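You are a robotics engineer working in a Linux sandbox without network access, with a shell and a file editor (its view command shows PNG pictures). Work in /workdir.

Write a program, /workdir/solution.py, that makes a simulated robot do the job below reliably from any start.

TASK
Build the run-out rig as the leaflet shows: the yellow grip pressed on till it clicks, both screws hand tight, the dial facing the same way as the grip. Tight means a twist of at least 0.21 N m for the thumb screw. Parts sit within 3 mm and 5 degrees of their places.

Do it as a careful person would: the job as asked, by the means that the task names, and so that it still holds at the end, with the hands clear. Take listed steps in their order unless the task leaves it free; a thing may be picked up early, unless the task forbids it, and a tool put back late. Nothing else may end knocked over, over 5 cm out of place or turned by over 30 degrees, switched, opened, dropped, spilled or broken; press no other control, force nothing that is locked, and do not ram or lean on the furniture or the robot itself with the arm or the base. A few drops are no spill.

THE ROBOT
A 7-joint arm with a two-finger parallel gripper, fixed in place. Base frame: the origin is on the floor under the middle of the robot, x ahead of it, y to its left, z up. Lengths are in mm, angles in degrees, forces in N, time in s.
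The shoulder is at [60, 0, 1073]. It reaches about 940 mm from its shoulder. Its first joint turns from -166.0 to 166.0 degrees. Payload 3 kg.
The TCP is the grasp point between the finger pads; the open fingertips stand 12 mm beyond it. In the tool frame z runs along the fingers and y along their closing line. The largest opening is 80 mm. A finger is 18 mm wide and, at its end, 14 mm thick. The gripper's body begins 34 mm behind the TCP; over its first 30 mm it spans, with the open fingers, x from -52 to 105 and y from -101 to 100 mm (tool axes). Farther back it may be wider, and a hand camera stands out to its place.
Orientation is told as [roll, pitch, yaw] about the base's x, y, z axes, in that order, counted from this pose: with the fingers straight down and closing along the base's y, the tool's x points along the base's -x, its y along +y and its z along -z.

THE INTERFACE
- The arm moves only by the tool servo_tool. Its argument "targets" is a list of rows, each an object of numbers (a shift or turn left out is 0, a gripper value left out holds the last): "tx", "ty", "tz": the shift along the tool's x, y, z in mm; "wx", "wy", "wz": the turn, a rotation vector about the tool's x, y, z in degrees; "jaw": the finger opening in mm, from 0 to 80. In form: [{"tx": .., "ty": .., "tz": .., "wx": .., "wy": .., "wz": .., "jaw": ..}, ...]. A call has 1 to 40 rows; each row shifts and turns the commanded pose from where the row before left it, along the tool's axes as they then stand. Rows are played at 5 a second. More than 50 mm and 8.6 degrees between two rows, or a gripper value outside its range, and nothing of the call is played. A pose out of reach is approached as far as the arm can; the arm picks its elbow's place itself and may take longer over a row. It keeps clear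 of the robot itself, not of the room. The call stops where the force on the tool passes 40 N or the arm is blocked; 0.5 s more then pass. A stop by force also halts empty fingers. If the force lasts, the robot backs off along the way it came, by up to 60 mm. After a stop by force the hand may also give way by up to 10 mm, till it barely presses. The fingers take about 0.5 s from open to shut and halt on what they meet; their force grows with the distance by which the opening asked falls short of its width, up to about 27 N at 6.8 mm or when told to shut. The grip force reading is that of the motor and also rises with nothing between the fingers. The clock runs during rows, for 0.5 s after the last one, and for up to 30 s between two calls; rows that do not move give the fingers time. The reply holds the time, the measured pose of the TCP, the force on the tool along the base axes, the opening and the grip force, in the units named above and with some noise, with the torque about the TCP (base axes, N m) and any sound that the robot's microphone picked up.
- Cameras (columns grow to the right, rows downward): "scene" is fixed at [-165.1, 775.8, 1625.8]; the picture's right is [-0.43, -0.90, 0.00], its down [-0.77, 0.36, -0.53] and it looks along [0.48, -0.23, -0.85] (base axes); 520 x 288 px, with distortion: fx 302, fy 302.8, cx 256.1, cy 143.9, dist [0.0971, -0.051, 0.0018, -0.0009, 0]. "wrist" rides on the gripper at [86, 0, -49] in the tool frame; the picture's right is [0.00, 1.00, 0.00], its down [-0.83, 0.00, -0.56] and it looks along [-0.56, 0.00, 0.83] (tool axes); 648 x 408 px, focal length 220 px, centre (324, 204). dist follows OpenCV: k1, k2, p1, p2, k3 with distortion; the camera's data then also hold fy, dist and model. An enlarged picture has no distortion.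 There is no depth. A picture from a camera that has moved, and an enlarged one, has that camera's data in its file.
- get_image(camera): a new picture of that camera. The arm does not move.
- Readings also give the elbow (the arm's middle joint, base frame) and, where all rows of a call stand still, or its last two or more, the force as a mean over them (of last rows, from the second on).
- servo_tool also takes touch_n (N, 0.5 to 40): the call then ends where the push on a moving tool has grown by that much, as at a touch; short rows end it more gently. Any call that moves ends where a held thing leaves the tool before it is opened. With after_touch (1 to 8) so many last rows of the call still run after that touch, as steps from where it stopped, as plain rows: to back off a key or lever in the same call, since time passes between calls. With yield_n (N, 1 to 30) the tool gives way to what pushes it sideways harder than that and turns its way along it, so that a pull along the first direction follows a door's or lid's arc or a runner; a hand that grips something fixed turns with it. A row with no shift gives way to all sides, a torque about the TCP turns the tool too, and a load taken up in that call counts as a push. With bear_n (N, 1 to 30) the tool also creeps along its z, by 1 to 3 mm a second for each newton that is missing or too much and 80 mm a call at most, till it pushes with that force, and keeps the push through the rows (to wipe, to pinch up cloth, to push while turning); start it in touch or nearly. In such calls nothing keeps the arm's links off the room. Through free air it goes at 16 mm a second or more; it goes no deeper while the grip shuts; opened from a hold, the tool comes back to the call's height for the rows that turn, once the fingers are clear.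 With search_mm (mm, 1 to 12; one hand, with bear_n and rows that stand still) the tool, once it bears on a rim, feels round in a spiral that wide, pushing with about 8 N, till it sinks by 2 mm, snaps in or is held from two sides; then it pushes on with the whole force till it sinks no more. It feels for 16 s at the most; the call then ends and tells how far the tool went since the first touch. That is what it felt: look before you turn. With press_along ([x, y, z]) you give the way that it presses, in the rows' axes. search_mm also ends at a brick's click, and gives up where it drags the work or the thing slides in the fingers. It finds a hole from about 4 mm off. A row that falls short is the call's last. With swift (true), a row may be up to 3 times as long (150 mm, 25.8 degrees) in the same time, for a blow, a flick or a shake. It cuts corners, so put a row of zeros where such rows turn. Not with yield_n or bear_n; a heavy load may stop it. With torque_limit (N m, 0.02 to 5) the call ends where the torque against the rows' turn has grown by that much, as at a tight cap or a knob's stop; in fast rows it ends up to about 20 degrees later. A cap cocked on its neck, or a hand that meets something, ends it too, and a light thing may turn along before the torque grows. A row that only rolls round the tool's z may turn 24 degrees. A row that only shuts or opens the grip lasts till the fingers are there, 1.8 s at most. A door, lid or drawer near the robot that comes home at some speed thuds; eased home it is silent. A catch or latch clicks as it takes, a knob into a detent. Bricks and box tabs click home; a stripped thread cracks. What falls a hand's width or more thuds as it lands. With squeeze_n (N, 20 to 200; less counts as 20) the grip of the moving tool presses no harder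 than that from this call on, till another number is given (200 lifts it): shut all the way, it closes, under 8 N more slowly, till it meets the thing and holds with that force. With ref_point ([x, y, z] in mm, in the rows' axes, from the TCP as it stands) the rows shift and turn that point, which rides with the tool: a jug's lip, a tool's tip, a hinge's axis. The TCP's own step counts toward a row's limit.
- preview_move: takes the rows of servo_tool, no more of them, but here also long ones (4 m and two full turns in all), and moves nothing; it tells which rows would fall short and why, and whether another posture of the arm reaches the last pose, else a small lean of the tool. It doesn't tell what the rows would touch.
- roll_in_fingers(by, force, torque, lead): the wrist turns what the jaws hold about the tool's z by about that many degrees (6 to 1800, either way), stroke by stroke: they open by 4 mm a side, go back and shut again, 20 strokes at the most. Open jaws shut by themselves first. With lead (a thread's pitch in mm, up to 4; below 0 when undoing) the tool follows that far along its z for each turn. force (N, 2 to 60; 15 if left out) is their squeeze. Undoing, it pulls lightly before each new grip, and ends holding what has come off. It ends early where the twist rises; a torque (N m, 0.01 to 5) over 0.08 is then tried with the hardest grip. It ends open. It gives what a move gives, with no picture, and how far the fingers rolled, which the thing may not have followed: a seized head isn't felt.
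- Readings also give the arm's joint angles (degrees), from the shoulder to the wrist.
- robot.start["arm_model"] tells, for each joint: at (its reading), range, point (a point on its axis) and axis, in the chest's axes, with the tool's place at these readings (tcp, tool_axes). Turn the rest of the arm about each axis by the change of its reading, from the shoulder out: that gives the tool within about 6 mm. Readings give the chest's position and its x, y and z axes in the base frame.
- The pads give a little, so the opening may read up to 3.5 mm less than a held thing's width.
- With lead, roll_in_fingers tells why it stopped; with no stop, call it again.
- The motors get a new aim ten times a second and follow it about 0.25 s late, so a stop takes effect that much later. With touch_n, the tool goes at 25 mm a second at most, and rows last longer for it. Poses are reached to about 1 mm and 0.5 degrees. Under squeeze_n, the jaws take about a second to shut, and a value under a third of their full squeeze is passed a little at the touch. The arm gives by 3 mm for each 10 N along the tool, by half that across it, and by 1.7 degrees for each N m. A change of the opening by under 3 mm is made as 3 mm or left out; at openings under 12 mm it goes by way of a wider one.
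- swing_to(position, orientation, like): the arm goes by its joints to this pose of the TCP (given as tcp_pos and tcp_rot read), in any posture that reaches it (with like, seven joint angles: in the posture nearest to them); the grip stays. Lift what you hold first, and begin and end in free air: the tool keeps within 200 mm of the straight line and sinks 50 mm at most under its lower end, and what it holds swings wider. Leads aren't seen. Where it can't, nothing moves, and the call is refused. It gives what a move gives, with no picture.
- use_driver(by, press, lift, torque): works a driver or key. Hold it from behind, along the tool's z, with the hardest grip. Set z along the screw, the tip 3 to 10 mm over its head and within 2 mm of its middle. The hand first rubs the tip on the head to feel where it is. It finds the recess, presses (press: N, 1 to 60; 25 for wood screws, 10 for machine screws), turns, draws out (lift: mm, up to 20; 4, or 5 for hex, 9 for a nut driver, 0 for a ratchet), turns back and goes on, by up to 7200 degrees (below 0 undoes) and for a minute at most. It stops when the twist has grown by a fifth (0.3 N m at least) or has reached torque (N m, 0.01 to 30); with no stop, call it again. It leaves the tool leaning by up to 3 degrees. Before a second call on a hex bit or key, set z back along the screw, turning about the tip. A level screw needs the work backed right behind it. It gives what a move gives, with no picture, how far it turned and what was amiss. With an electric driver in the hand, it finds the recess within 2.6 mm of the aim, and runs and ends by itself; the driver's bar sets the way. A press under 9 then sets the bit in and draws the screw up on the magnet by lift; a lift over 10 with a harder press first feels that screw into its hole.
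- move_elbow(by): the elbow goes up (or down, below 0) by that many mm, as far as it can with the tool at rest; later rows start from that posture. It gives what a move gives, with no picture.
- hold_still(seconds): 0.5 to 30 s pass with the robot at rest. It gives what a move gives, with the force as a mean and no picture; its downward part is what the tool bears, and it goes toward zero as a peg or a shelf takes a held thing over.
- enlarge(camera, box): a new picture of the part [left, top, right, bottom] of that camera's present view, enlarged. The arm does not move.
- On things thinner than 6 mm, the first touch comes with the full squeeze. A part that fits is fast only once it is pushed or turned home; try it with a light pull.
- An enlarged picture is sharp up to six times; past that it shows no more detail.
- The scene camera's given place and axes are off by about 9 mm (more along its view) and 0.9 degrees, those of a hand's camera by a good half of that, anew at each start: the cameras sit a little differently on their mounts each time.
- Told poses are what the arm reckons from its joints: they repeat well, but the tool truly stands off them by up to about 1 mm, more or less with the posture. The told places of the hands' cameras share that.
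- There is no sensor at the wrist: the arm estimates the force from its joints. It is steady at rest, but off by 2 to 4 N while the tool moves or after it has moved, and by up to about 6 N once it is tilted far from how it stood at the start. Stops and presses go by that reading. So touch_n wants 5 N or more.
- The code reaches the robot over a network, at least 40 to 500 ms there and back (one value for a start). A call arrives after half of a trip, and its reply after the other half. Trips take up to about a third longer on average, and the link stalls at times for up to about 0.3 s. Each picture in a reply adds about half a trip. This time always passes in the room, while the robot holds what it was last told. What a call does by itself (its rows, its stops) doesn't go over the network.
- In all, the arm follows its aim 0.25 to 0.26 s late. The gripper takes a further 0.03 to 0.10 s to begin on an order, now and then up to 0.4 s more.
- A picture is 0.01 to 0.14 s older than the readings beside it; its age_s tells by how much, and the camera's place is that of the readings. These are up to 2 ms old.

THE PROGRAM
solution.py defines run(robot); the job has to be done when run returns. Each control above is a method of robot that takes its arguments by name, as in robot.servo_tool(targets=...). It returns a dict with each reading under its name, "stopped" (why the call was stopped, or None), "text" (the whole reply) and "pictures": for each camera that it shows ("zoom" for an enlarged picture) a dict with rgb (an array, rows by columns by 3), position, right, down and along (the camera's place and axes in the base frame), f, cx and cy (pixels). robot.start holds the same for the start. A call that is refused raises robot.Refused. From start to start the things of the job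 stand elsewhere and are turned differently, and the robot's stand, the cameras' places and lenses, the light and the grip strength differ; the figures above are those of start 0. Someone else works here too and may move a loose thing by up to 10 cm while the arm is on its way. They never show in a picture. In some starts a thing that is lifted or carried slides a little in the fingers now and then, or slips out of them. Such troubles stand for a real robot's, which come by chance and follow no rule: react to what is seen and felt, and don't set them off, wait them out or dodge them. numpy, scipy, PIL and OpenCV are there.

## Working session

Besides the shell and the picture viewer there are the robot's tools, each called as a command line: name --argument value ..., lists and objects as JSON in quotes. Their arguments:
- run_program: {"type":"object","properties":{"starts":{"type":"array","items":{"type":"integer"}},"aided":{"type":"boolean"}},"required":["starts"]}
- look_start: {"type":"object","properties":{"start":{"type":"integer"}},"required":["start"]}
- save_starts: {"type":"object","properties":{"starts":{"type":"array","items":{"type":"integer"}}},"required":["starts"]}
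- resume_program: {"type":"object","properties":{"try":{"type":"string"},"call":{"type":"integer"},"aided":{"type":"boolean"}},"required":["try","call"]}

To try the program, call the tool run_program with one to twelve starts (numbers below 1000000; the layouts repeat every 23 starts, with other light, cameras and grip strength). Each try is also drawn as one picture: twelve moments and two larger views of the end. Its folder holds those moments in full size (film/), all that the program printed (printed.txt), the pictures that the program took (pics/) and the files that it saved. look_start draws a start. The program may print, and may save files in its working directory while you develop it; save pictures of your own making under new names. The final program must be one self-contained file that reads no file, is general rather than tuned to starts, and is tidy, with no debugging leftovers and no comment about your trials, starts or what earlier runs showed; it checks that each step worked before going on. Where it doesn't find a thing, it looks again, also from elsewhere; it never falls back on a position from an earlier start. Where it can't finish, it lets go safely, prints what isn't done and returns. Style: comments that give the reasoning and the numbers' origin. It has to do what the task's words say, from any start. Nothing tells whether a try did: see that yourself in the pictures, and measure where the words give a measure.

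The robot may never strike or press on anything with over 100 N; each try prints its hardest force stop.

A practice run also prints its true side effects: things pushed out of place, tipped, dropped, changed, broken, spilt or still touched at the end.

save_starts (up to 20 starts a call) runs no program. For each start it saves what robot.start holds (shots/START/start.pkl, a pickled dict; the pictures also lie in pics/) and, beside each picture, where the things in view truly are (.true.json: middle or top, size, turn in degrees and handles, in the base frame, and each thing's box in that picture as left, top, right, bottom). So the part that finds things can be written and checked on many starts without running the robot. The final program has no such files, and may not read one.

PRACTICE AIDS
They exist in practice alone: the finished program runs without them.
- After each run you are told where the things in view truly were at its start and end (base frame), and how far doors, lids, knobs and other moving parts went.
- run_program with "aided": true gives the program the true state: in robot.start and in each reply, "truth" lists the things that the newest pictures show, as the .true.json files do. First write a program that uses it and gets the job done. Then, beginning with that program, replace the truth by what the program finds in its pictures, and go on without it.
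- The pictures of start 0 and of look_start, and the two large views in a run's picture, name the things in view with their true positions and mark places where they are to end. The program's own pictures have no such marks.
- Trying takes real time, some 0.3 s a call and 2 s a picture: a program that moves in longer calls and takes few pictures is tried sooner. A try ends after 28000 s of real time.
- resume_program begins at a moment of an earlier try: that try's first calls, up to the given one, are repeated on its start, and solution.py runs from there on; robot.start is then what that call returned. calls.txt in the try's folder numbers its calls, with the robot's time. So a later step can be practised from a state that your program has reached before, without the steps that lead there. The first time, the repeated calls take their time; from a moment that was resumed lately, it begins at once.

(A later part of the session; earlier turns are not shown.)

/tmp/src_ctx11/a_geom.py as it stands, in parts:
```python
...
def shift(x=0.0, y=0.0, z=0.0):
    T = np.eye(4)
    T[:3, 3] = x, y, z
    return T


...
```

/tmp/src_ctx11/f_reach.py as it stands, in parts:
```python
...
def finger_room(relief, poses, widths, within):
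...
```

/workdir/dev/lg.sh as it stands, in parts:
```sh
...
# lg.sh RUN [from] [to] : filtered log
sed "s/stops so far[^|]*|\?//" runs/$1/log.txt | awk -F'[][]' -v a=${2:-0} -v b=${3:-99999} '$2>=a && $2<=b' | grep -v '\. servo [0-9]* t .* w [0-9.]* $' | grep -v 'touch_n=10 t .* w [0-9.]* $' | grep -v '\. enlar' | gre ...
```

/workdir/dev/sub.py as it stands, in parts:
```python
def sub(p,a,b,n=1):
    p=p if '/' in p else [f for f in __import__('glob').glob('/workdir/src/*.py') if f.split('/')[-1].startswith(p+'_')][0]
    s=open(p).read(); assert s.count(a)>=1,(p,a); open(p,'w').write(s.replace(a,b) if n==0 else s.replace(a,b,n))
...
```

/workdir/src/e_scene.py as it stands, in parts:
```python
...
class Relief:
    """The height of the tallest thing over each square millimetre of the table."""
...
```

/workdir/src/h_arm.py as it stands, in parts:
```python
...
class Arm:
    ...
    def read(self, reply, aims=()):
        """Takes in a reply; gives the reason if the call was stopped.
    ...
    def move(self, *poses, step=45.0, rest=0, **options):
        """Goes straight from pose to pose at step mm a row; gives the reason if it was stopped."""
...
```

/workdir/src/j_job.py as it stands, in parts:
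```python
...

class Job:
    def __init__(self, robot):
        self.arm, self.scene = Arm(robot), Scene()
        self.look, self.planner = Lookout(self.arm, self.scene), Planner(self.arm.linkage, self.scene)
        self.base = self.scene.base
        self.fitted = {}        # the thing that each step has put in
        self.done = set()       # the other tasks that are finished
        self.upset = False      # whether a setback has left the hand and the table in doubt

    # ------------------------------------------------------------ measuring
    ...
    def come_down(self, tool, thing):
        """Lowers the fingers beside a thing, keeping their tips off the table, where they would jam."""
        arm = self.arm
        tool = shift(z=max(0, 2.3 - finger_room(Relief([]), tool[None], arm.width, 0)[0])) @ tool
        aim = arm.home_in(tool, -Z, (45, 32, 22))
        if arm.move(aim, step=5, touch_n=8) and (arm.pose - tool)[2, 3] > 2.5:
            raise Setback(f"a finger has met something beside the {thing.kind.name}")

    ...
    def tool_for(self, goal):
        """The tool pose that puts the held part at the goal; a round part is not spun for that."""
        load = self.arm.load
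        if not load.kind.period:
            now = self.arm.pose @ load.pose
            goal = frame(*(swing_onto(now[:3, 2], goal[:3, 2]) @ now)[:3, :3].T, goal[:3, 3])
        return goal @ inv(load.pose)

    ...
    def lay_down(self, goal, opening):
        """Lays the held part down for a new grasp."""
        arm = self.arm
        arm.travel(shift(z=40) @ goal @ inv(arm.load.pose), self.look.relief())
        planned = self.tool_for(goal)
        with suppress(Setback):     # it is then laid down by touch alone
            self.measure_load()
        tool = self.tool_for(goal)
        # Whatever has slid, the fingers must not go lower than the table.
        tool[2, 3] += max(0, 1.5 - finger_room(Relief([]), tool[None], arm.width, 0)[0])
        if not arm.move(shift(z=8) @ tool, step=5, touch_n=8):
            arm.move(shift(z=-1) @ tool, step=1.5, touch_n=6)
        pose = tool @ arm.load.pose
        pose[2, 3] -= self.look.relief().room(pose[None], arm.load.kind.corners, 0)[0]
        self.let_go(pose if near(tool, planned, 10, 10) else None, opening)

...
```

run_program --starts '[88,73,74,86]'

```text
start 88: the program ran to its end; ended at 958 s after 448 calls; force stops 1, the hardest at 40 N; side effects: none; picture: runs/036_start88/film.png
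truly, at the start (base frame, mm): rig base middle [812.0, 75.0, 754.0], turned 86.0 degrees; vee block middle [673.0, 209.0, 756.0], turned -177.0 degrees; vee block middle [580.0, 159.0, 756.0], turned -41.0 degrees; end stop middle [646.0, 260.0, 759.0], turned 83.0 degrees; test bar middle [788.0, 424.0, 818.0], turned -90.0 degrees; bridge pillar middle [602.0, 304.0, 769.0], turned 153.0 degrees; bridge pillar middle [873.0, 358.0, 769.0], turned -19.0 degrees; gauge bridge middle [576.0, -255.0, 746.0], turned -123.0 degrees; brass bush middle [789.0, -55.0, 751.0], turned -83.0 degrees; dial gauge middle [652.0, -64.0, 750.0], turned -43.0 degrees; turning grip middle [554.0, 55.0, 749.0], turned -134.0 degrees; thumb screw middle [705.0, -199.0, 749.0], turned 62.0 degrees; thumb screw middle [606.0, 44.0, 749.0], turned 103.0 degrees
truly, at the end (base frame, mm): rig base middle [811.0, 75.0, 754.0], turned 86.0 degrees; vee block middle [780.0, 78.0, 776.0], turned 86.0 degrees; vee block middle [852.0, 73.0, 776.0], turned 86.0 degrees; end stop middle [750.0, 80.0, 779.0], turned -94.0 degrees; test bar middle [832.0, 74.0, 786.0], turned -94.0 degrees; bridge pillar middle [812.0, 20.0, 783.0], turned 71.0 degrees; bridge pillar middle [820.0, 130.0, 783.0], turned -109.0 degrees; gauge bridge middle [816.0, 75.0, 812.0], turned -94.0 degrees; brass bush middle [816.0, 75.0, 818.0], turned -130.0 degrees; dial gauge middle [816.0, 75.0, 846.0], turned 85.0 degrees; turning grip middle [902.0, 69.0, 786.0], turned 86.0 degrees; thumb screw middle [812.0, 20.0, 793.0], turned 27.0 degrees; thumb screw middle [820.0, 130.0, 793.0], turned -85.0 degrees; leaflet middle [1015.0, 143.0, 873.0], turned -91.0 degrees; dial block middle [787.0, -215.0, 761.0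], turned -90.0 degrees
The rig is built.

start 73: the program ran to its end; ended at 1141 s after 442 calls; force stops 0; side effects: none; picture: runs/036_start73/film.png
truly, at the start (base frame, mm): rig base middle [215.0, 526.0, 754.0], turned -146.0 degrees; vee block middle [359.0, 341.0, 756.0], turned -20.0 degrees; vee block middle [-149.0, 719.0, 756.0], turned -21.0 degrees; end stop middle [32.0, 599.0, 759.0], turned -123.0 degrees; test bar middle [47.0, 797.0, 818.0], turned -45.0 degrees; bridge pillar middle [216.0, 718.0, 769.0], turned -18.0 degrees; bridge pillar middle [18.0, 658.0, 769.0], turned 91.0 degrees; gauge bridge middle [69.0, 480.0, 746.0], turned 141.0 degrees; brass bush middle [349.0, 607.0, 751.0], turned -155.0 degrees; dial gauge middle [609.0, 404.0, 750.0], turned -54.0 degrees; turning grip middle [176.0, 770.0, 749.0], turned 58.0 degrees; thumb screw middle [230.0, 268.0, 749.0], turned -45.0 degrees; thumb screw middle [433.0, 469.0, 749.0], turned 15.0 degrees
truly, at the end (base frame, mm): rig base middle [215.0, 526.0, 754.0], turned -146.0 degrees; vee block middle [232.0, 500.0, 776.0], turned 33.0 degrees; vee block middle [193.0, 560.0, 776.0], turned -147.0 degrees; end stop middle [249.0, 475.0, 779.0], turned -146.0 degrees; test bar middle [204.0, 544.0, 786.0], turned 33.0 degrees; bridge pillar middle [258.0, 561.0, 783.0], turned 84.0 degrees; bridge pillar middle [166.0, 500.0, 783.0], turned -133.0 degrees; gauge bridge middle [212.0, 530.0, 812.0], turned 33.0 degrees; dial gauge middle [212.0, 530.0, 846.0], turned -147.0 degrees; turning grip middle [165.0, 601.0, 786.0], turned 33.0 degrees; thumb screw middle [166.0, 500.0, 793.0], turned -158.0 degrees; thumb screw middle [258.0,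 561.0, 793.0], turned 156.0 degrees; pillar block middle [102.0, 743.0, 755.0], turned -45.0 degrees; leaflet middle [406.0, 795.0, 873.0], turned -49.0 degrees; dial block middle [434.0, 383.0, 761.0], turned -52.0 degrees
The rig is built.

start 74: the program ran to its end; ended at 1083 s after 483 calls; force stops 0; side effects: none; picture: runs/036_start74/film.png
truly, at the start (base frame, mm): rig base middle [500.0, 183.0, 754.0], turned 178.0 degrees; vee block middle [510.0, 384.0, 756.0], turned 168.0 degrees; vee block middle [572.0, 341.0, 756.0], turned 80.0 degrees; end stop middle [742.0, 254.0, 759.0], turned 128.0 degrees; test bar middle [723.0, 491.0, 818.0], turned -108.0 degrees; bridge pillar middle [592.0, 468.0, 769.0], turned -16.0 degrees; bridge pillar middle [489.0, 532.0, 769.0], turned -44.0 degrees; gauge bridge middle [450.0, -157.0, 746.0], turned -75.0 degrees; brass bush middle [372.0, 460.0, 751.0], turned 28.0 degrees; dial gauge middle [676.0, 148.0, 750.0], turned -66.0 degrees; turning grip middle [668.0, 233.0, 749.0], turned 168.0 degrees; thumb screw middle [473.0, 12.0, 749.0], turned 28.0 degrees; thumb screw middle [580.0, -279.0, 749.0], turned -97.0 degrees
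truly, at the end (base frame, mm): rig base middle [500.0, 183.0, 754.0], turned 178.0 degrees; vee block middle [502.0, 224.0, 776.0], turned 177.0 degrees; vee block middle [499.0, 152.0, 776.0], turned 177.0 degrees; end stop middle [497.0, 122.0, 779.0], turned 178.0 degrees; test bar middle [501.0, 204.0, 786.0], turned 177.0 degrees; bridge pillar middle [445.0, 190.0, 783.0], turned 171.0 degrees; bridge pillar middle [555.0, 185.0, 783.0], turned 19.0 degrees; gauge bridge middle [500.0, 188.0, 812.0], turned -2.0 degrees; brass bush middle [500.0, 187.0, 818.0], turned 55.0 degrees; dial gauge middle [500.0, 187.0, 846.0], turned 178.0 degrees; turning grip middle [504.0, 273.0, 786.0], turned 177.0 degrees; thumb screw middle [445.0, 190.0, 793.0], turned 46.0 degrees; thumb screw middle [555.0, 185.0, 793.0], turned -100.0 degrees; pillar block middle [715.0, 441.0, 755.0], turned -108.0 degrees; leaflet middle [902.0, 147.0, 873.0], turned -83.0 degrees; dial block middle [637.0, -106.0, 761.0], turned -89.0 degrees
Setback in fitting the second screw: stopped on the way (stopped in row 4: the held thing left the tool; the commanded pose is now the measured one).
The rig is built.

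start 86: the program ran to its end; ended at 1105 s after 485 calls; force stops 0; side effects: none; picture: runs/036_start86/film.png
truly, at the start (base frame, mm): rig base middle [586.0, 21.0, 754.0], turned -62.0 degrees; vee block middle [529.0, 414.0, 756.0], turned -40.0 degrees; vee block middle [624.0, 374.0, 756.0], turned -155.0 degrees; end stop middle [594.0, 200.0, 759.0], turned 154.0 degrees; test bar middle [698.0, 411.0, 818.0], turned -88.0 degrees; bridge pillar middle [662.0, 151.0, 769.0], turned -81.0 degrees; bridge pillar middle [424.0, 262.0, 769.0], turned 61.0 degrees; gauge bridge middle [502.0, -168.0, 746.0], turned -42.0 degrees; brass bush middle [759.0, -101.0, 751.0], turned 173.0 degrees; dial gauge middle [541.0, -303.0, 750.0], turned -148.0 degrees; turning grip middle [606.0, 307.0, 749.0], turned -149.0 degrees; thumb screw middle [804.0, -1.0, 749.0], turned -12.0 degrees; thumb screw middle [448.0, 25.0, 749.0], turned 22.0 degrees; pillar block middle [700.0, 336.0, 755.0], turned -88.0 degrees
truly, at the end (base frame, mm): rig base middle [587.0, 21.0, 754.0], turned -62.0 degrees; vee block middle [614.0, 36.0, 776.0], turned -61.0 degrees; vee block middle [551.0, 1.0, 776.0], turned -61.0 degrees; end stop middle [640.0, 50.0, 779.0], turned 118.0 degrees; test bar middle [568.0, 11.0, 786.0], turned 119.0 degrees; bridge pillar middle [609.0, -30.0, 783.0], turned 40.0 degrees; bridge pillar middle [556.0, 67.0, 783.0], turned 39.0 degrees; gauge bridge middle [583.0, 19.0, 812.0], turned 118.0 degrees; brass bush middle [583.0, 19.0, 818.0], turned 102.0 degrees; dial gauge middle [583.0, 19.0, 846.0], turned -61.0 degrees; turning grip middle [508.0, -22.0, 786.0], turned -61.0 degrees; thumb screw middle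 [556.0, 67.0, 793.0], turned 146.0 degrees; thumb screw middle [608.0, -30.0, 793.0], turned 92.0 degrees; dial block middle [687.0, -215.0, 761.0], turned -90.0 degrees
Setback in fitting the bush: the bush has slipped out of the fingers.
The rig is built.
```

```bash
cd /workdir; grep -n "40 N\|force on the tool passed\|stopped in row" runs/036_start88/log.txt | grep -v TOUCH | cut -c1-330; grep -n "=====" runs/036_start88/log.txt
```

```text
151:[118]       . servo 1 t 239.8 p [621.6, 192.7, 754.7] F [0.9, 0.1, 2.0] w 24.6 stopped in row 1: the force on the tool passed its limit at 40 N (the readings are from after the stop); the commanded pose is now the measured one
1:[0] ===== finding the parts
37:[27] ===== fitting the rear vee block
68:[51] ===== fitting the front vee block
99:[75] ===== fitting the end stop
130:[99] ===== fitting the test bar
184:[144] ===== fitting the grip
251:[201] ===== checking the end stop
256:[204] ===== laying the bar at its stop
261:[207] ===== fitting the first pillar
292:[231] ===== fitting the second pillar
323:[255] ===== fitting the bridge
358:[280] ===== fitting the first screw
391:[306] ===== fitting the second screw
424:[332] ===== tightening the first screw
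448:[352] ===== tightening the second screw
472:[372] ===== fitting the bush
504:[397] ===== fitting the dial
537:[423] ===== turning the dial to the front
560:[442] ===== making sure that the bar is still at its stop
```

View /workdir/runs/036_start88/film.png

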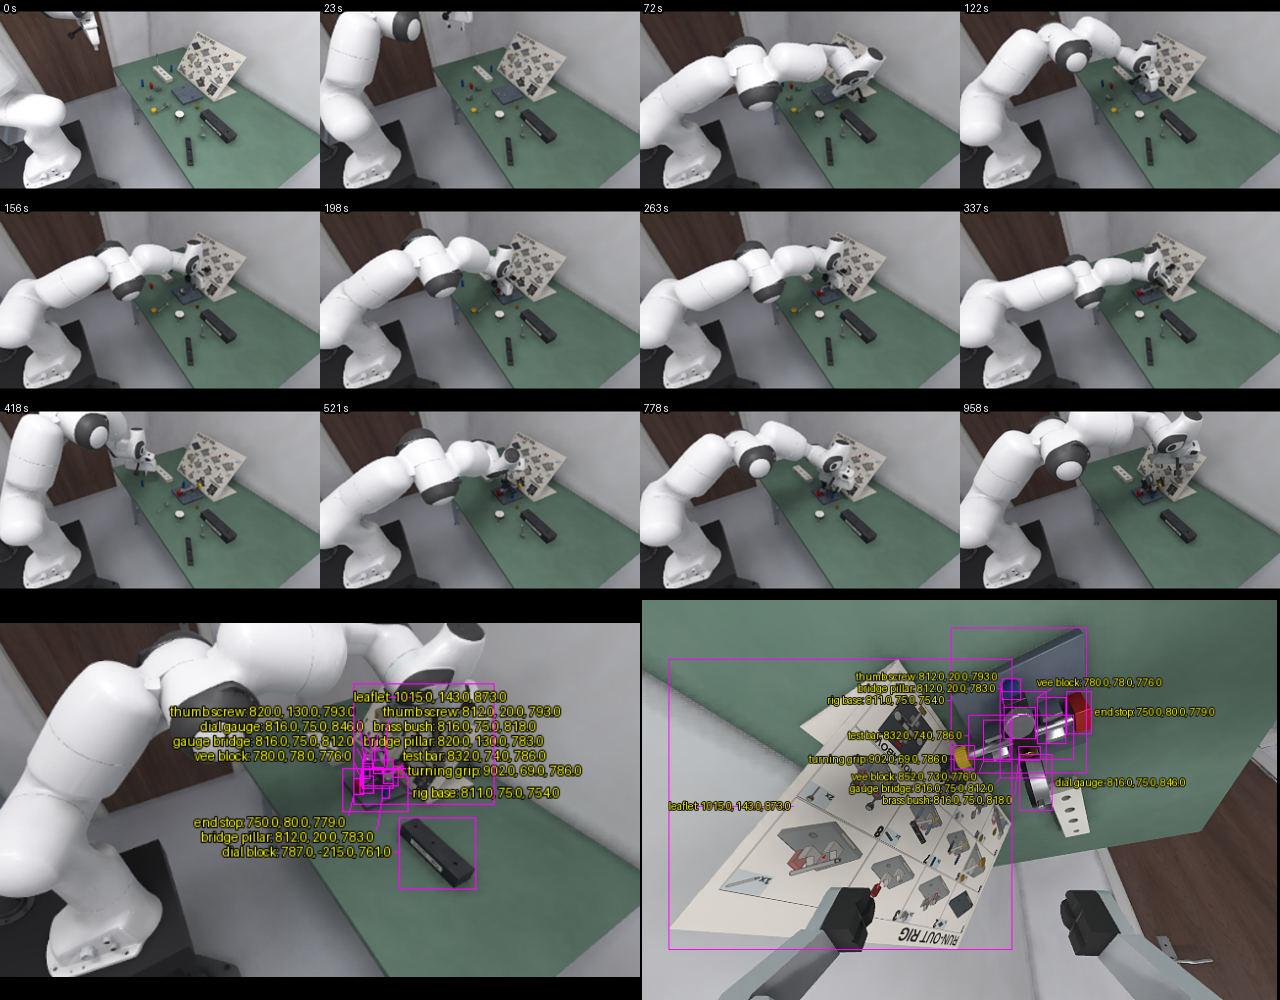

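```bash
cd /workdir; sed "s/stops so far[^|]*|\?//" runs/036_start88/log.txt | sed -n '130,184p' | grep -v 'enlar' | cut -c1-200; grep -n -B12 -A3 "SETBACK" runs/036_start74/log.txt | cut -c1-200 | grep -v enlar
```

```text
[99] ===== fitting the test bar
[99]   next_carry test bar test bar cost 6.6 final False w 12 rel 30.0 tilts 72 18 goal [602.  255.3 751. ] cpu 2.5
[100]       . servo 1 t 210.8 p [752.8, 79.5, 853.1] F [0.6, -0.9, 1.2] w 79.7 
[101]       . servo 21 t 215.8 p [784.7, 425.6, 878.9] F [2.9, 0.0, 1.8] w 79.7 
[102]   confirm test bar merit 1.10 pf 0.63 n 63 [ 0.4  0.4 -0. ] [-0.  0.  1.]
[103]       . servo 1 t 218.5 p [785.0, 425.3, 879.4] F [2.9, 0.0, 1.9] w 29.7 
[104]       . servo 4 touch_n=10 t 220.1 p [785.4, 425.6, 853.8] F [2.4, -0.4, 2.2] w 29.7 
[105]       . servo 2 touch_n=10 t 221.2 p [785.5, 425.8, 841.9] F [2.5, -0.5, 2.7] w 29.7 
[106]       . servo 2 touch_n=10 t 222.2 p [784.8, 425.2, 831.9] F [2.2, -0.4, 1.5] w 29.7 
[106]   home_in miss [-0.2 -0.5  0. ] q [ 36.  75.  10.  48. -94.  68. -61.] cpu 0.0
[107]       . servo 5 touch_n=8 t 223.8 p [784.9, 425.5, 810.6] F [2.0, -0.1, 2.6] w 29.7 
[108]       . servo 1 t 224.8 p [784.9, 425.5, 810.3] F [2.0, -0.2, 2.5] w 11.6 
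[108]   grip w 11.6 of 12 gap 9.0 [ 0.4  0.2 -0.1 -0.  -0.1 -0.1] cpu 0.0
[109]       . servo 8 t 227.0 p [785.0, 423.4, 829.9] F [1.0, 0.0, -0.1] w 11.6 
[110]   measure  white block pf 0.77 n 266 col 0.76 [ 1.1 -0.3 -0.3 -0.   0.3 -0. ]
[111]       . servo 5 t 228.8 p [785.2, 422.8, 865.7] F [1.5, 0.0, -0.4] w 11.6 
[112]       . servo 20 t 233.5 p [622.4, 193.4, 794.2] F [1.9, -0.8, 0.6] w 11.6 
[113]   measure held test bar pf 0.56 n 144 col 0.13 [ 0.   0.  -0.2 -0.  -0.2 -0. ]
[115]   measure held test bar pf 0.36 n 138 col 0.57 [-0.1  0.3  0.3 -0.7  0.5 -0. ]
[116]       . servo 7 touch_n=8 t 236.9 p [622.5, 193.7, 762.3] F [2.2, -0.1, 0.7] w 11.6 
[117]       . servo 7 touch_n=6 t 238.9 p [621.9, 193.0, 754.6] F [1.5, 0.1, 2.1] w 11.6 
[118]       . servo 1 t 239.8 p [621.6, 192.7, 754.7] F [0.9, 0.1, 2.0] w 24.6 stopped in row 1: the force on the tool passed its limit at 40 N (the readings are from after the stop); the commanded po
[119]       . servo 6 t 241.6 p [622.0, 192.9, 824.2] F [0.7, -1.9, 1.5] w 24.6 
[120]       . servo 1 t 242.9 p [622.0, 192.9, 824.0] F [0.6, -1.7, 1.4] w 79.9 
[120]   next_carry test bar test bar cost 0.5 final True w 12 rel 30.0 tilts 0 0 goal [761.7  79.1 786.5] cpu 0.4
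[121]       . servo 1 t 244.2 p [622.0, 192.9, 824.0] F [0.6, -1.7, 1.5] w 79.9 
[122]       . servo 6 t 246.1 p [621.6, 194.6, 823.6] F [0.7, -0.1, 1.9] w 79.9 
[123]   confirm test bar merit 1.16 pf 0.59 n 252 [0.5 1.6 0. ] [ 0.3 -0.9 -0. ]
[124]       . servo 1 t 248.6 p [621.6, 194.5, 823.4] F [0.7, -0.1, 1.8] w 30.0 
[125]       . servo 4 touch_n=10 t 250.3 p [621.9, 195.8, 799.4] F [1.3, 0.2, 2.2] w 30.0 
[126]       . servo 2 touch_n=10 t 251.4 p [622.6, 196.0, 784.9] F [1.3, -0.4, 2.5] w 30.0 
[127]       . servo 2 touch_n=10 t 252.4 p [622.6, 195.8, 775.4] F [1.5, -0.2, 2.1] w 30.0 
[127]   home_in miss [ 0.3 -0.2  0.5] q [-18.  44.  36. 113. -44.  37. -61.] cpu 0.0
[128]       . servo 5 touch_n=8 t 254.1 p [621.8, 196.5, 752.9] F [1.1, -1.2, 1.3] w 30.0 
[129]       . servo 1 t 255.1 p [621.9, 196.4, 752.8] F [1.3, -1.0, 1.3] w 11.6 
[129]   grip w 11.6 of 12 gap 9.0 [-0.5  0.2 -0.8 -0.1  0.   0.1] cpu 0.0
[130]       . servo 5 t 256.7 p [621.9, 195.5, 788.5] F [1.1, -1.1, 1.0] w 11.6 
[131]       . servo 17 t 260.8 p [824.8, 73.6, 844.2] F [1.2, -1.1, 0.2] w 11.6 
[132]   measure held test bar pf 0.70 n 189 col 0.84 [ 0.6 -0.4  0.6  0.2  0.   0.8]
[133]   measure  base pf 0.80 n 379 col 0.73 [ 0.1 -0.4 -0.1  0.  -0.   0.1]
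[134]       . servo 3 touch_n=10 t 262.9 p [824.5, 73.5, 827.3] F [1.3, 0.7, 0.6] w 11.6 
[135]       . servo 1 touch_n=10 t 263.7 p [824.9, 74.3, 822.3] F [1.7, 0.3, 0.8] w 11.6 
[136]       . servo 1 touch_n=10 t 264.5 p [825.1, 74.1, 818.8] F [1.1, 0.0, 2.0] w 11.6 
[137]       . servo 1 touch_n=10 t 265.3 p [824.5, 73.4, 815.9] F [1.2, 0.2, 1.8] w 11.6 
[138]       . servo 1 touch_n=10 t 266.1 p [825.2, 74.5, 814.9] F [1.0, 0.6, 0.7] w 11.6 
[138]   home_in miss [0.4 0.4 0.4] q [ -19.   69.   44.   62.  -45.   65. -154.] cpu 0.0
[139]       . servo 12 touch_n=10 t 269.1 p [824.8, 74.1, 797.9] F [1.4, 0.0, 0.7] w 11.6 
[140]       . servo 4 touch_n=10 t 270.6 p [825.0, 74.3, 793.6] F [1.5, 0.2, 2.6] w 11.6 
[140]   slide_in True gap -0.2 [ 0.1  0.2 -0.2] cpu 0.0
[141]       . servo 1 t 271.6 p [824.9, 74.3, 792.4] F [1.7, -0.7, 2.5] w 29.7 
[142]       . servo 6 t 273.4 p [824.9, 74.2, 863.4] F [2.7, 0.4, 0.7] w 29.7 
[143]       . servo 1 t 274.6 p [825.0, 74.1, 863.4] F [2.6, 0.4, 0.8] w 79.7 
[144]   measure  test bar pf 0.63 n 247 col 0.82 [-0.5 -0.2 -0.3  1.   0.   0.1]
[144] SAVED t04 real 414 cpu 87
[144] ===== fitting the grip
360-[280]       . servo 23 t 491.3 p [616.2, -280.0, 830.1] F [-1.5, 0.1, -0.9] w 80.0 
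361-[281]   confirm thumb screw merit 1.12 pf 0.48 n 262 [1.  1.2 0. ] [ 1.  -0.   0.1]
362-[282]       . servo 1 t 493.8 p [616.2, -280.0, 830.3] F [-0.7, -0.1, -1.1] w 46.0 
363-[283]       . servo 4 touch_n=10 t 495.4 p [620.7, -280.0, 805.6] F [-0.3, 0.2, -1.0] w 46.0 
364-[284]       . servo 2 touch_n=10 t 496.5 p [620.0, -279.4, 792.3] F [-0.8, 0.4, 1.5] w 46.0 
365-[285]       . servo 2 touch_n=10 t 497.4 p [619.8, -279.7, 782.7] F [0.3, 1.1, -0.4] w 46.0 
366-[285]   home_in miss [-0.4 -0.2  0.2] q [ 14.  61. -49.  90.  37.  68. -43.] cpu 0.0
367-[286]       . servo 5 touch_n=8 t 499.1 p [620.1, -280.0, 760.9] F [0.2, -0.6, 0.9] w 46.0 
368-[287]       . servo 1 t 500.1 p [620.2, -279.9, 760.5] F [0.1, -0.9, 0.2] w 26.8 
369-[287]   grip w 26.8 of 28 gap 9.0 [-0.  -0.4 -0.1  0.1  0.2  0. ] cpu 0.0
370-[288]       . servo 5 t 501.7 p [620.4, -279.5, 796.7] F [0.3, -0.5, -2.5] w 26.8 
371-[289]       . servo 31 t 503.1 p [632.0, -231.6, 825.9] F [-0.5, -2.1, -2.7] w 5.0 stopped in row 4: the held thing left the tool; the commanded pose is now the measured one
372:[289] SETBACK stopped on the way (stopped in row 4: the held thing left the tool; the commanded pose is now the measured one)
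373-[290]       . servo 5 t 504.8 p [632.1, -231.4, 885.6] F [-0.3, -0.3, -2.3] w 4.8 
374-[291]       . servo 40 t 513.7 p [591.6, 392.9, 808.4] F [0.1, -0.8, -2.3] w 4.8 
375-[292]       . servo 5 t 515.3 p [549.8, 451.3, 801.2] F [0.8, -2.0, 2.8] w 4.8 
376-[293]   measure held thumb screw pf 0.05 n 171 col 0.57 [-0.  -0.1  0.3  0.1 -0.8 -0.1]
377-[295]   measure held thumb screw pf 0.28 n 52 col 0.76 [-0.1  0.  -0.1  0.  -0.2  0.1]
378:[295] SETBACK the thumb screw has shifted in the fingers
379-[296]       . servo 7 touch_n=8 t 517.8 p [550.1, 452.1, 800.7] F [-1.1, -1.2, 0.8] w 4.8 stopped in row 2: TOUCH
380-[297]       . servo 1 t 518.8 p [549.7, 451.1, 801.2] F [-1.7, 0.2, -1.8] w 22.8 
381-[298]       . servo 6 t 520.6 p [549.3, 451.8, 870.8] F [0.9, -0.4, -1.1] w 22.8 
```

```bash
cd /workdir; cat > /tmp/e3.py <<'E'
exec(open('dev/sub.py').read())
sub('j','''        # Whatever has slid, the fingers must not go lower than the table.
        tool[2, 3] += max(0, 1.5 - finger_room(Relief([]), tool[None], arm.width, 0)[0])
''','''        tool = off_the_table(shift(z=-1) @ self.tool_for(goal), arm.width)      # whatever has slid
''')
sub('j','''        tool = self.tool_for(goal)
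        tool = off_the_table''','''        tool = off_the_table''')
sub('j','''        if not arm.move(shift(z=8) @ tool, step=5, touch_n=8):
            arm.move(shift(z=-1) @ tool, step=1.5, touch_n=6)
''','''        if not arm.move(shift(z=9) @ tool, step=5, touch_n=8):
            arm.move(tool, step=1.5, touch_n=6)
''')
sub('j','''        """Lowers the fingers beside a thing, keeping their tips off the table, where they would jam."""
        arm = self.arm
        tool = shift(z=max(0, 2.3 - finger_room(Relief([]), tool[None], arm.width, 0)[0])) @ tool
''','''        """Lowers the fingers beside a thing."""
        arm, tool = self.arm, off_the_table(tool, self.arm.width)
''')
sub('j','''class Job:
''','''def off_the_table(tool, width):
    """The tool pose, raised if need be to keep the fingertips off the table, on which they would jam."""
    return shift(z=max(0, 2.3 - finger_room(Relief([]), tool[None], width, 0)[0])) @ tool


class Job:
''')
E
python3 /tmp/e3.py; grep -n -A18 "def lay_down" src/j_job.py; python3 dev/build.py dev/h5.py
```

```text
187:    def lay_down(self, goal, opening):
188-        """Lays the held part down for a new grasp."""
189-        arm = self.arm
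190-        arm.travel(shift(z=40) @ goal @ inv(arm.load.pose), self.look.relief())
191-        planned = self.tool_for(goal)
192-        with suppress(Setback):     # it is then laid down by touch alone
193-            self.measure_load()
194-        tool = off_the_table(shift(z=-1) @ self.tool_for(goal), arm.width)      # whatever has slid
195-        if not arm.move(shift(z=9) @ tool, step=5, touch_n=8):
196-            arm.move(tool, step=1.5, touch_n=6)
197-        pose = tool @ arm.load.pose
198-        pose[2, 3] -= self.look.relief().room(pose[None], arm.load.kind.corners, 0)[0]
199-        self.let_go(pose if near(tool, planned, 10, 10) else None, opening)
200-
201-    def draw_bar(self, block):
202-        """Draws the bar most of the way out of its block; puts it back and gives False if the block comes along.
203-
204-        The light block locks on a bar that leans away from its middle, and frees itself from one that
205-        leans towards it.
```

run_program --starts '[22,87,89,90]'

```text
start 22: the program ran to its end; ended at 1160 s after 459 calls; force stops 0; side effects: none; picture: runs/037_start22/film.png
truly, at the start (base frame, mm): rig base middle [372.0, 493.0, 754.0], turned -114.0 degrees; vee block middle [130.0, 625.0, 756.0], turned -47.0 degrees; vee block middle [292.0, 610.0, 756.0], turned -100.0 degrees; end stop middle [247.0, 688.0, 759.0], turned -4.0 degrees; test bar middle [328.0, 853.0, 818.0], turned -58.0 degrees; bridge pillar middle [207.0, 630.0, 769.0], turned -33.0 degrees; bridge pillar middle [469.0, 628.0, 769.0], turned -159.0 degrees; gauge bridge middle [506.0, 652.0, 746.0], turned 119.0 degrees; brass bush middle [179.0, 799.0, 751.0], turned 3.0 degrees; dial gauge middle [735.0, 496.0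, 750.0], turned 54.0 degrees; turning grip middle [35.0, 723.0, 749.0], turned -42.0 degrees; thumb screw middle [480.0, 349.0, 749.0], turned -41.0 degrees; thumb screw middle [560.0, 246.0, 749.0], turned -92.0 degrees; pillar block middle [367.0, 789.0, 755.0], turned -58.0 degrees
truly, at the end (base frame, mm): rig base middle [371.0, 493.0, 754.0], turned -115.0 degrees; vee block middle [334.0, 510.0, 776.0], turned -114.0 degrees; vee block middle [399.0, 480.0, 776.0], turned -114.0 degrees; end stop middle [427.0, 468.0, 779.0], turned 66.0 degrees; test bar middle [352.0, 502.0, 786.0], turned 66.0 degrees; bridge pillar middle [389.0, 545.0, 783.0], turned 144.0 degrees; bridge pillar middle [344.0, 445.0, 783.0], turned 113.0 degrees; gauge bridge middle [367.0, 495.0, 812.0], turned -115.0 degrees; dial gauge middle [367.0, 496.0, 846.0], turned -116.0 degrees; turning grip middle [289.0, 531.0, 786.0], turned 66.0 degrees; thumb screw middle [344.0, 445.0, 793.0], turned 96.0 degrees; thumb screw middle [389.0, 545.0, 793.0], turned 140.0 degrees; pillar block middle [367.0, 789.0, 755.0], turned -58.0 degrees; dial block middle [634.0, 449.0, 761.0], turned -66.0 degrees
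The rig is built.

start 87: the program ran to its end; ended at 1057 s after 441 calls; force stops 0; side effects: none; picture: runs/037_start87/film.png
truly, at the start (base frame, mm): rig base middle [257.0, 450.0, 754.0], turned 136.0 degrees; vee block middle [497.0, 582.0, 756.0], turned -46.0 degrees; vee block middle [117.0, 705.0, 756.0], turned -38.0 degrees; end stop middle [118.0, 619.0, 759.0], turned 114.0 degrees; test bar middle [169.0, 838.0, 818.0], turned -51.0 degrees; bridge pillar middle [203.0, 633.0, 769.0], turned -139.0 degrees; bridge pillar middle [281.0, 607.0, 769.0], turned -180.0 degrees; gauge bridge middle [397.0, 270.0, 746.0], turned -22.0 degrees; brass bush middle [-11.0, 738.0, 751.0], turned 88.0 degrees; dial gauge middle [789.0, 256.0, 750.0], turned 5.0 degrees; turning grip middle [477.0, 491.0, 749.0], turned -156.0 degrees; thumb screw middle [453.0, 636.0, 749.0], turned 41.0 degrees; thumb screw middle [699.0, 406.0, 749.0], turned 17.0 degrees; pillar block middle [217.0, 780.0, 755.0], turned -51.0 degrees
truly, at the end (base frame, mm): rig base middle [256.0, 450.0, 754.0], turned 136.0 degrees; vee block middle [284.0, 479.0, 776.0], turned 136.0 degrees; vee block middle [235.0, 427.0, 776.0], turned -44.0 degrees; end stop middle [214.0, 406.0, 779.0], turned 136.0 degrees; test bar middle [271.0, 465.0, 786.0], turned -44.0 degrees; bridge pillar middle [220.0, 492.0, 783.0], turned 109.0 degrees; gauge bridge middle [260.0, 453.0, 812.0], turned 136.0 degrees; dial gauge middle [259.0, 453.0, 846.0], turned 137.0 degrees; turning grip middle [319.0, 515.0, 786.0], turned -44.0 degrees; thumb screw middle [220.0, 491.0, 793.0], turned -163.0 degrees; thumb screw middle [299.0, 415.0, 793.0], turned 126.0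 degrees; pillar block middle [217.0, 779.0, 755.0], turned -51.0 degrees; dial block middle [617.0, 348.0, 761.0], turned -48.0 degrees; leaflet middle [620.0, 738.0, 873.0], turned -43.0 degrees
The rig is built.

start 89: the program ran to its end; ended at 1098 s after 483 calls; force stops 0; side effects: none; picture: runs/037_start89/film.png
truly, at the start (base frame, mm): rig base middle [596.0, 454.0, 754.0], turned 43.0 degrees; vee block middle [475.0, 323.0, 756.0], turned -159.0 degrees; vee block middle [436.0, 381.0, 756.0], turned -13.0 degrees; end stop middle [332.0, 649.0, 759.0], turned 133.0 degrees; test bar middle [372.0, 754.0, 818.0], turned -60.0 degrees; bridge pillar middle [298.0, 547.0, 769.0], turned -47.0 degrees; bridge pillar middle [243.0, 716.0, 769.0], turned 11.0 degrees; gauge bridge middle [584.0, 249.0, 746.0], turned 58.0 degrees; brass bush middle [269.0, 426.0, 751.0], turned -92.0 degrees; dial gauge middle [758.0, 398.0, 750.0], turned -154.0 degrees; turning grip middle [403.0, 470.0, 749.0], turned 14.0 degrees; thumb screw middle [721.0, 151.0, 749.0], turned -84.0 degrees; thumb screw middle [500.0, 570.0, 749.0], turned -177.0 degrees
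truly, at the end (base frame, mm): rig base middle [596.0, 454.0, 754.0], turned 43.0 degrees; vee block middle [624.0, 424.0, 776.0], turned -137.0 degrees; vee block middle [575.0, 477.0, 776.0], turned -137.0 degrees; end stop middle [554.0, 499.0, 779.0], turned -137.0 degrees; test bar middle [610.0, 439.0, 786.0], turned -137.0 degrees; bridge pillar middle [640.0, 488.0, 783.0], turned -166.0 degrees; bridge pillar middle [559.0, 413.0, 783.0], turned 93.0 degrees; gauge bridge middle [600.0, 450.0, 812.0], turned 43.0 degrees; dial gauge middle [600.0, 450.0, 846.0], turned 43.0 degrees; turning grip middle [657.0, 388.0, 786.0], turned 43.0 degrees; thumb screw middle [640.0, 488.0, 793.0], turned 52.0 degrees; thumb screw middle [559.0, 413.0, 793.0], turned 61.0 degrees; dial block middle [744.0, 253.0, 761.0], turned -20.0 degrees; leaflet middle [752.0, 675.0, 873.0], turned -51.0 degrees; pillar block middle [409.0, 688.0, 755.0], turned -60.0 degrees
The rig is built.

start 90: the program ran to its end; ended at 1138 s after 466 calls; force stops 0; side effects: none; picture: runs/037_start90/film.png
truly, at the start (base frame, mm): rig base middle [491.0, 450.0, 754.0], turned -15.0 degrees; vee block middle [224.0, 728.0, 756.0], turned 139.0 degrees; vee block middle [278.0, 448.0, 756.0], turned -9.0 degrees; end stop middle [432.0, 720.0, 759.0], turned 175.0 degrees; test bar middle [330.0, 726.0, 818.0], turned -45.0 degrees; bridge pillar middle [319.0, 564.0, 769.0], turned -68.0 degrees; bridge pillar middle [216.0, 438.0, 769.0], turned 120.0 degrees; gauge bridge middle [677.0, 102.0, 746.0], turned 64.0 degrees; brass bush middle [582.0, 575.0, 751.0], turned -37.0 degrees; dial gauge middle [620.0, 438.0, 750.0], turned 58.0 degrees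; turning grip middle [562.0, 653.0, 749.0], turned -62.0 degrees; thumb screw middle [539.0, 171.0, 749.0], turned -30.0 degrees; thumb screw middle [640.0, 535.0, 749.0], turned 79.0 degrees
truly, at the end (base frame, mm): rig base middle [490.0, 450.0, 754.0], turned -15.0 degrees; vee block middle [479.0, 410.0, 776.0], turned -15.0 degrees; vee block middle [498.0, 480.0, 776.0], turned -15.0 degrees; end stop middle [506.0, 509.0, 779.0], turned 165.0 degrees; test bar middle [485.0, 429.0, 786.0], turned 165.0 degrees; bridge pillar middle [542.0, 431.0, 783.0], turned 68.0 degrees; bridge pillar middle [436.0, 459.0, 783.0], turned 99.0 degrees; gauge bridge middle [489.0, 445.0, 812.0], turned 165.0 degrees; brass bush middle [489.0, 445.0, 818.0], turned -30.0 degrees; dial gauge middle [489.0, 445.0, 846.0], turned -15.0 degrees; turning grip middle [467.0, 362.0, 786.0], turned 165.0 degrees; thumb screw middle [542.0, 431.0, 793.0], turned 109.0 degrees; thumb screw middle [436.0, 459.0, 793.0], turned 64.0 degrees; dial block middle [744.0, 299.0, 761.0], turned -45.0 degrees
The rig is built.
```

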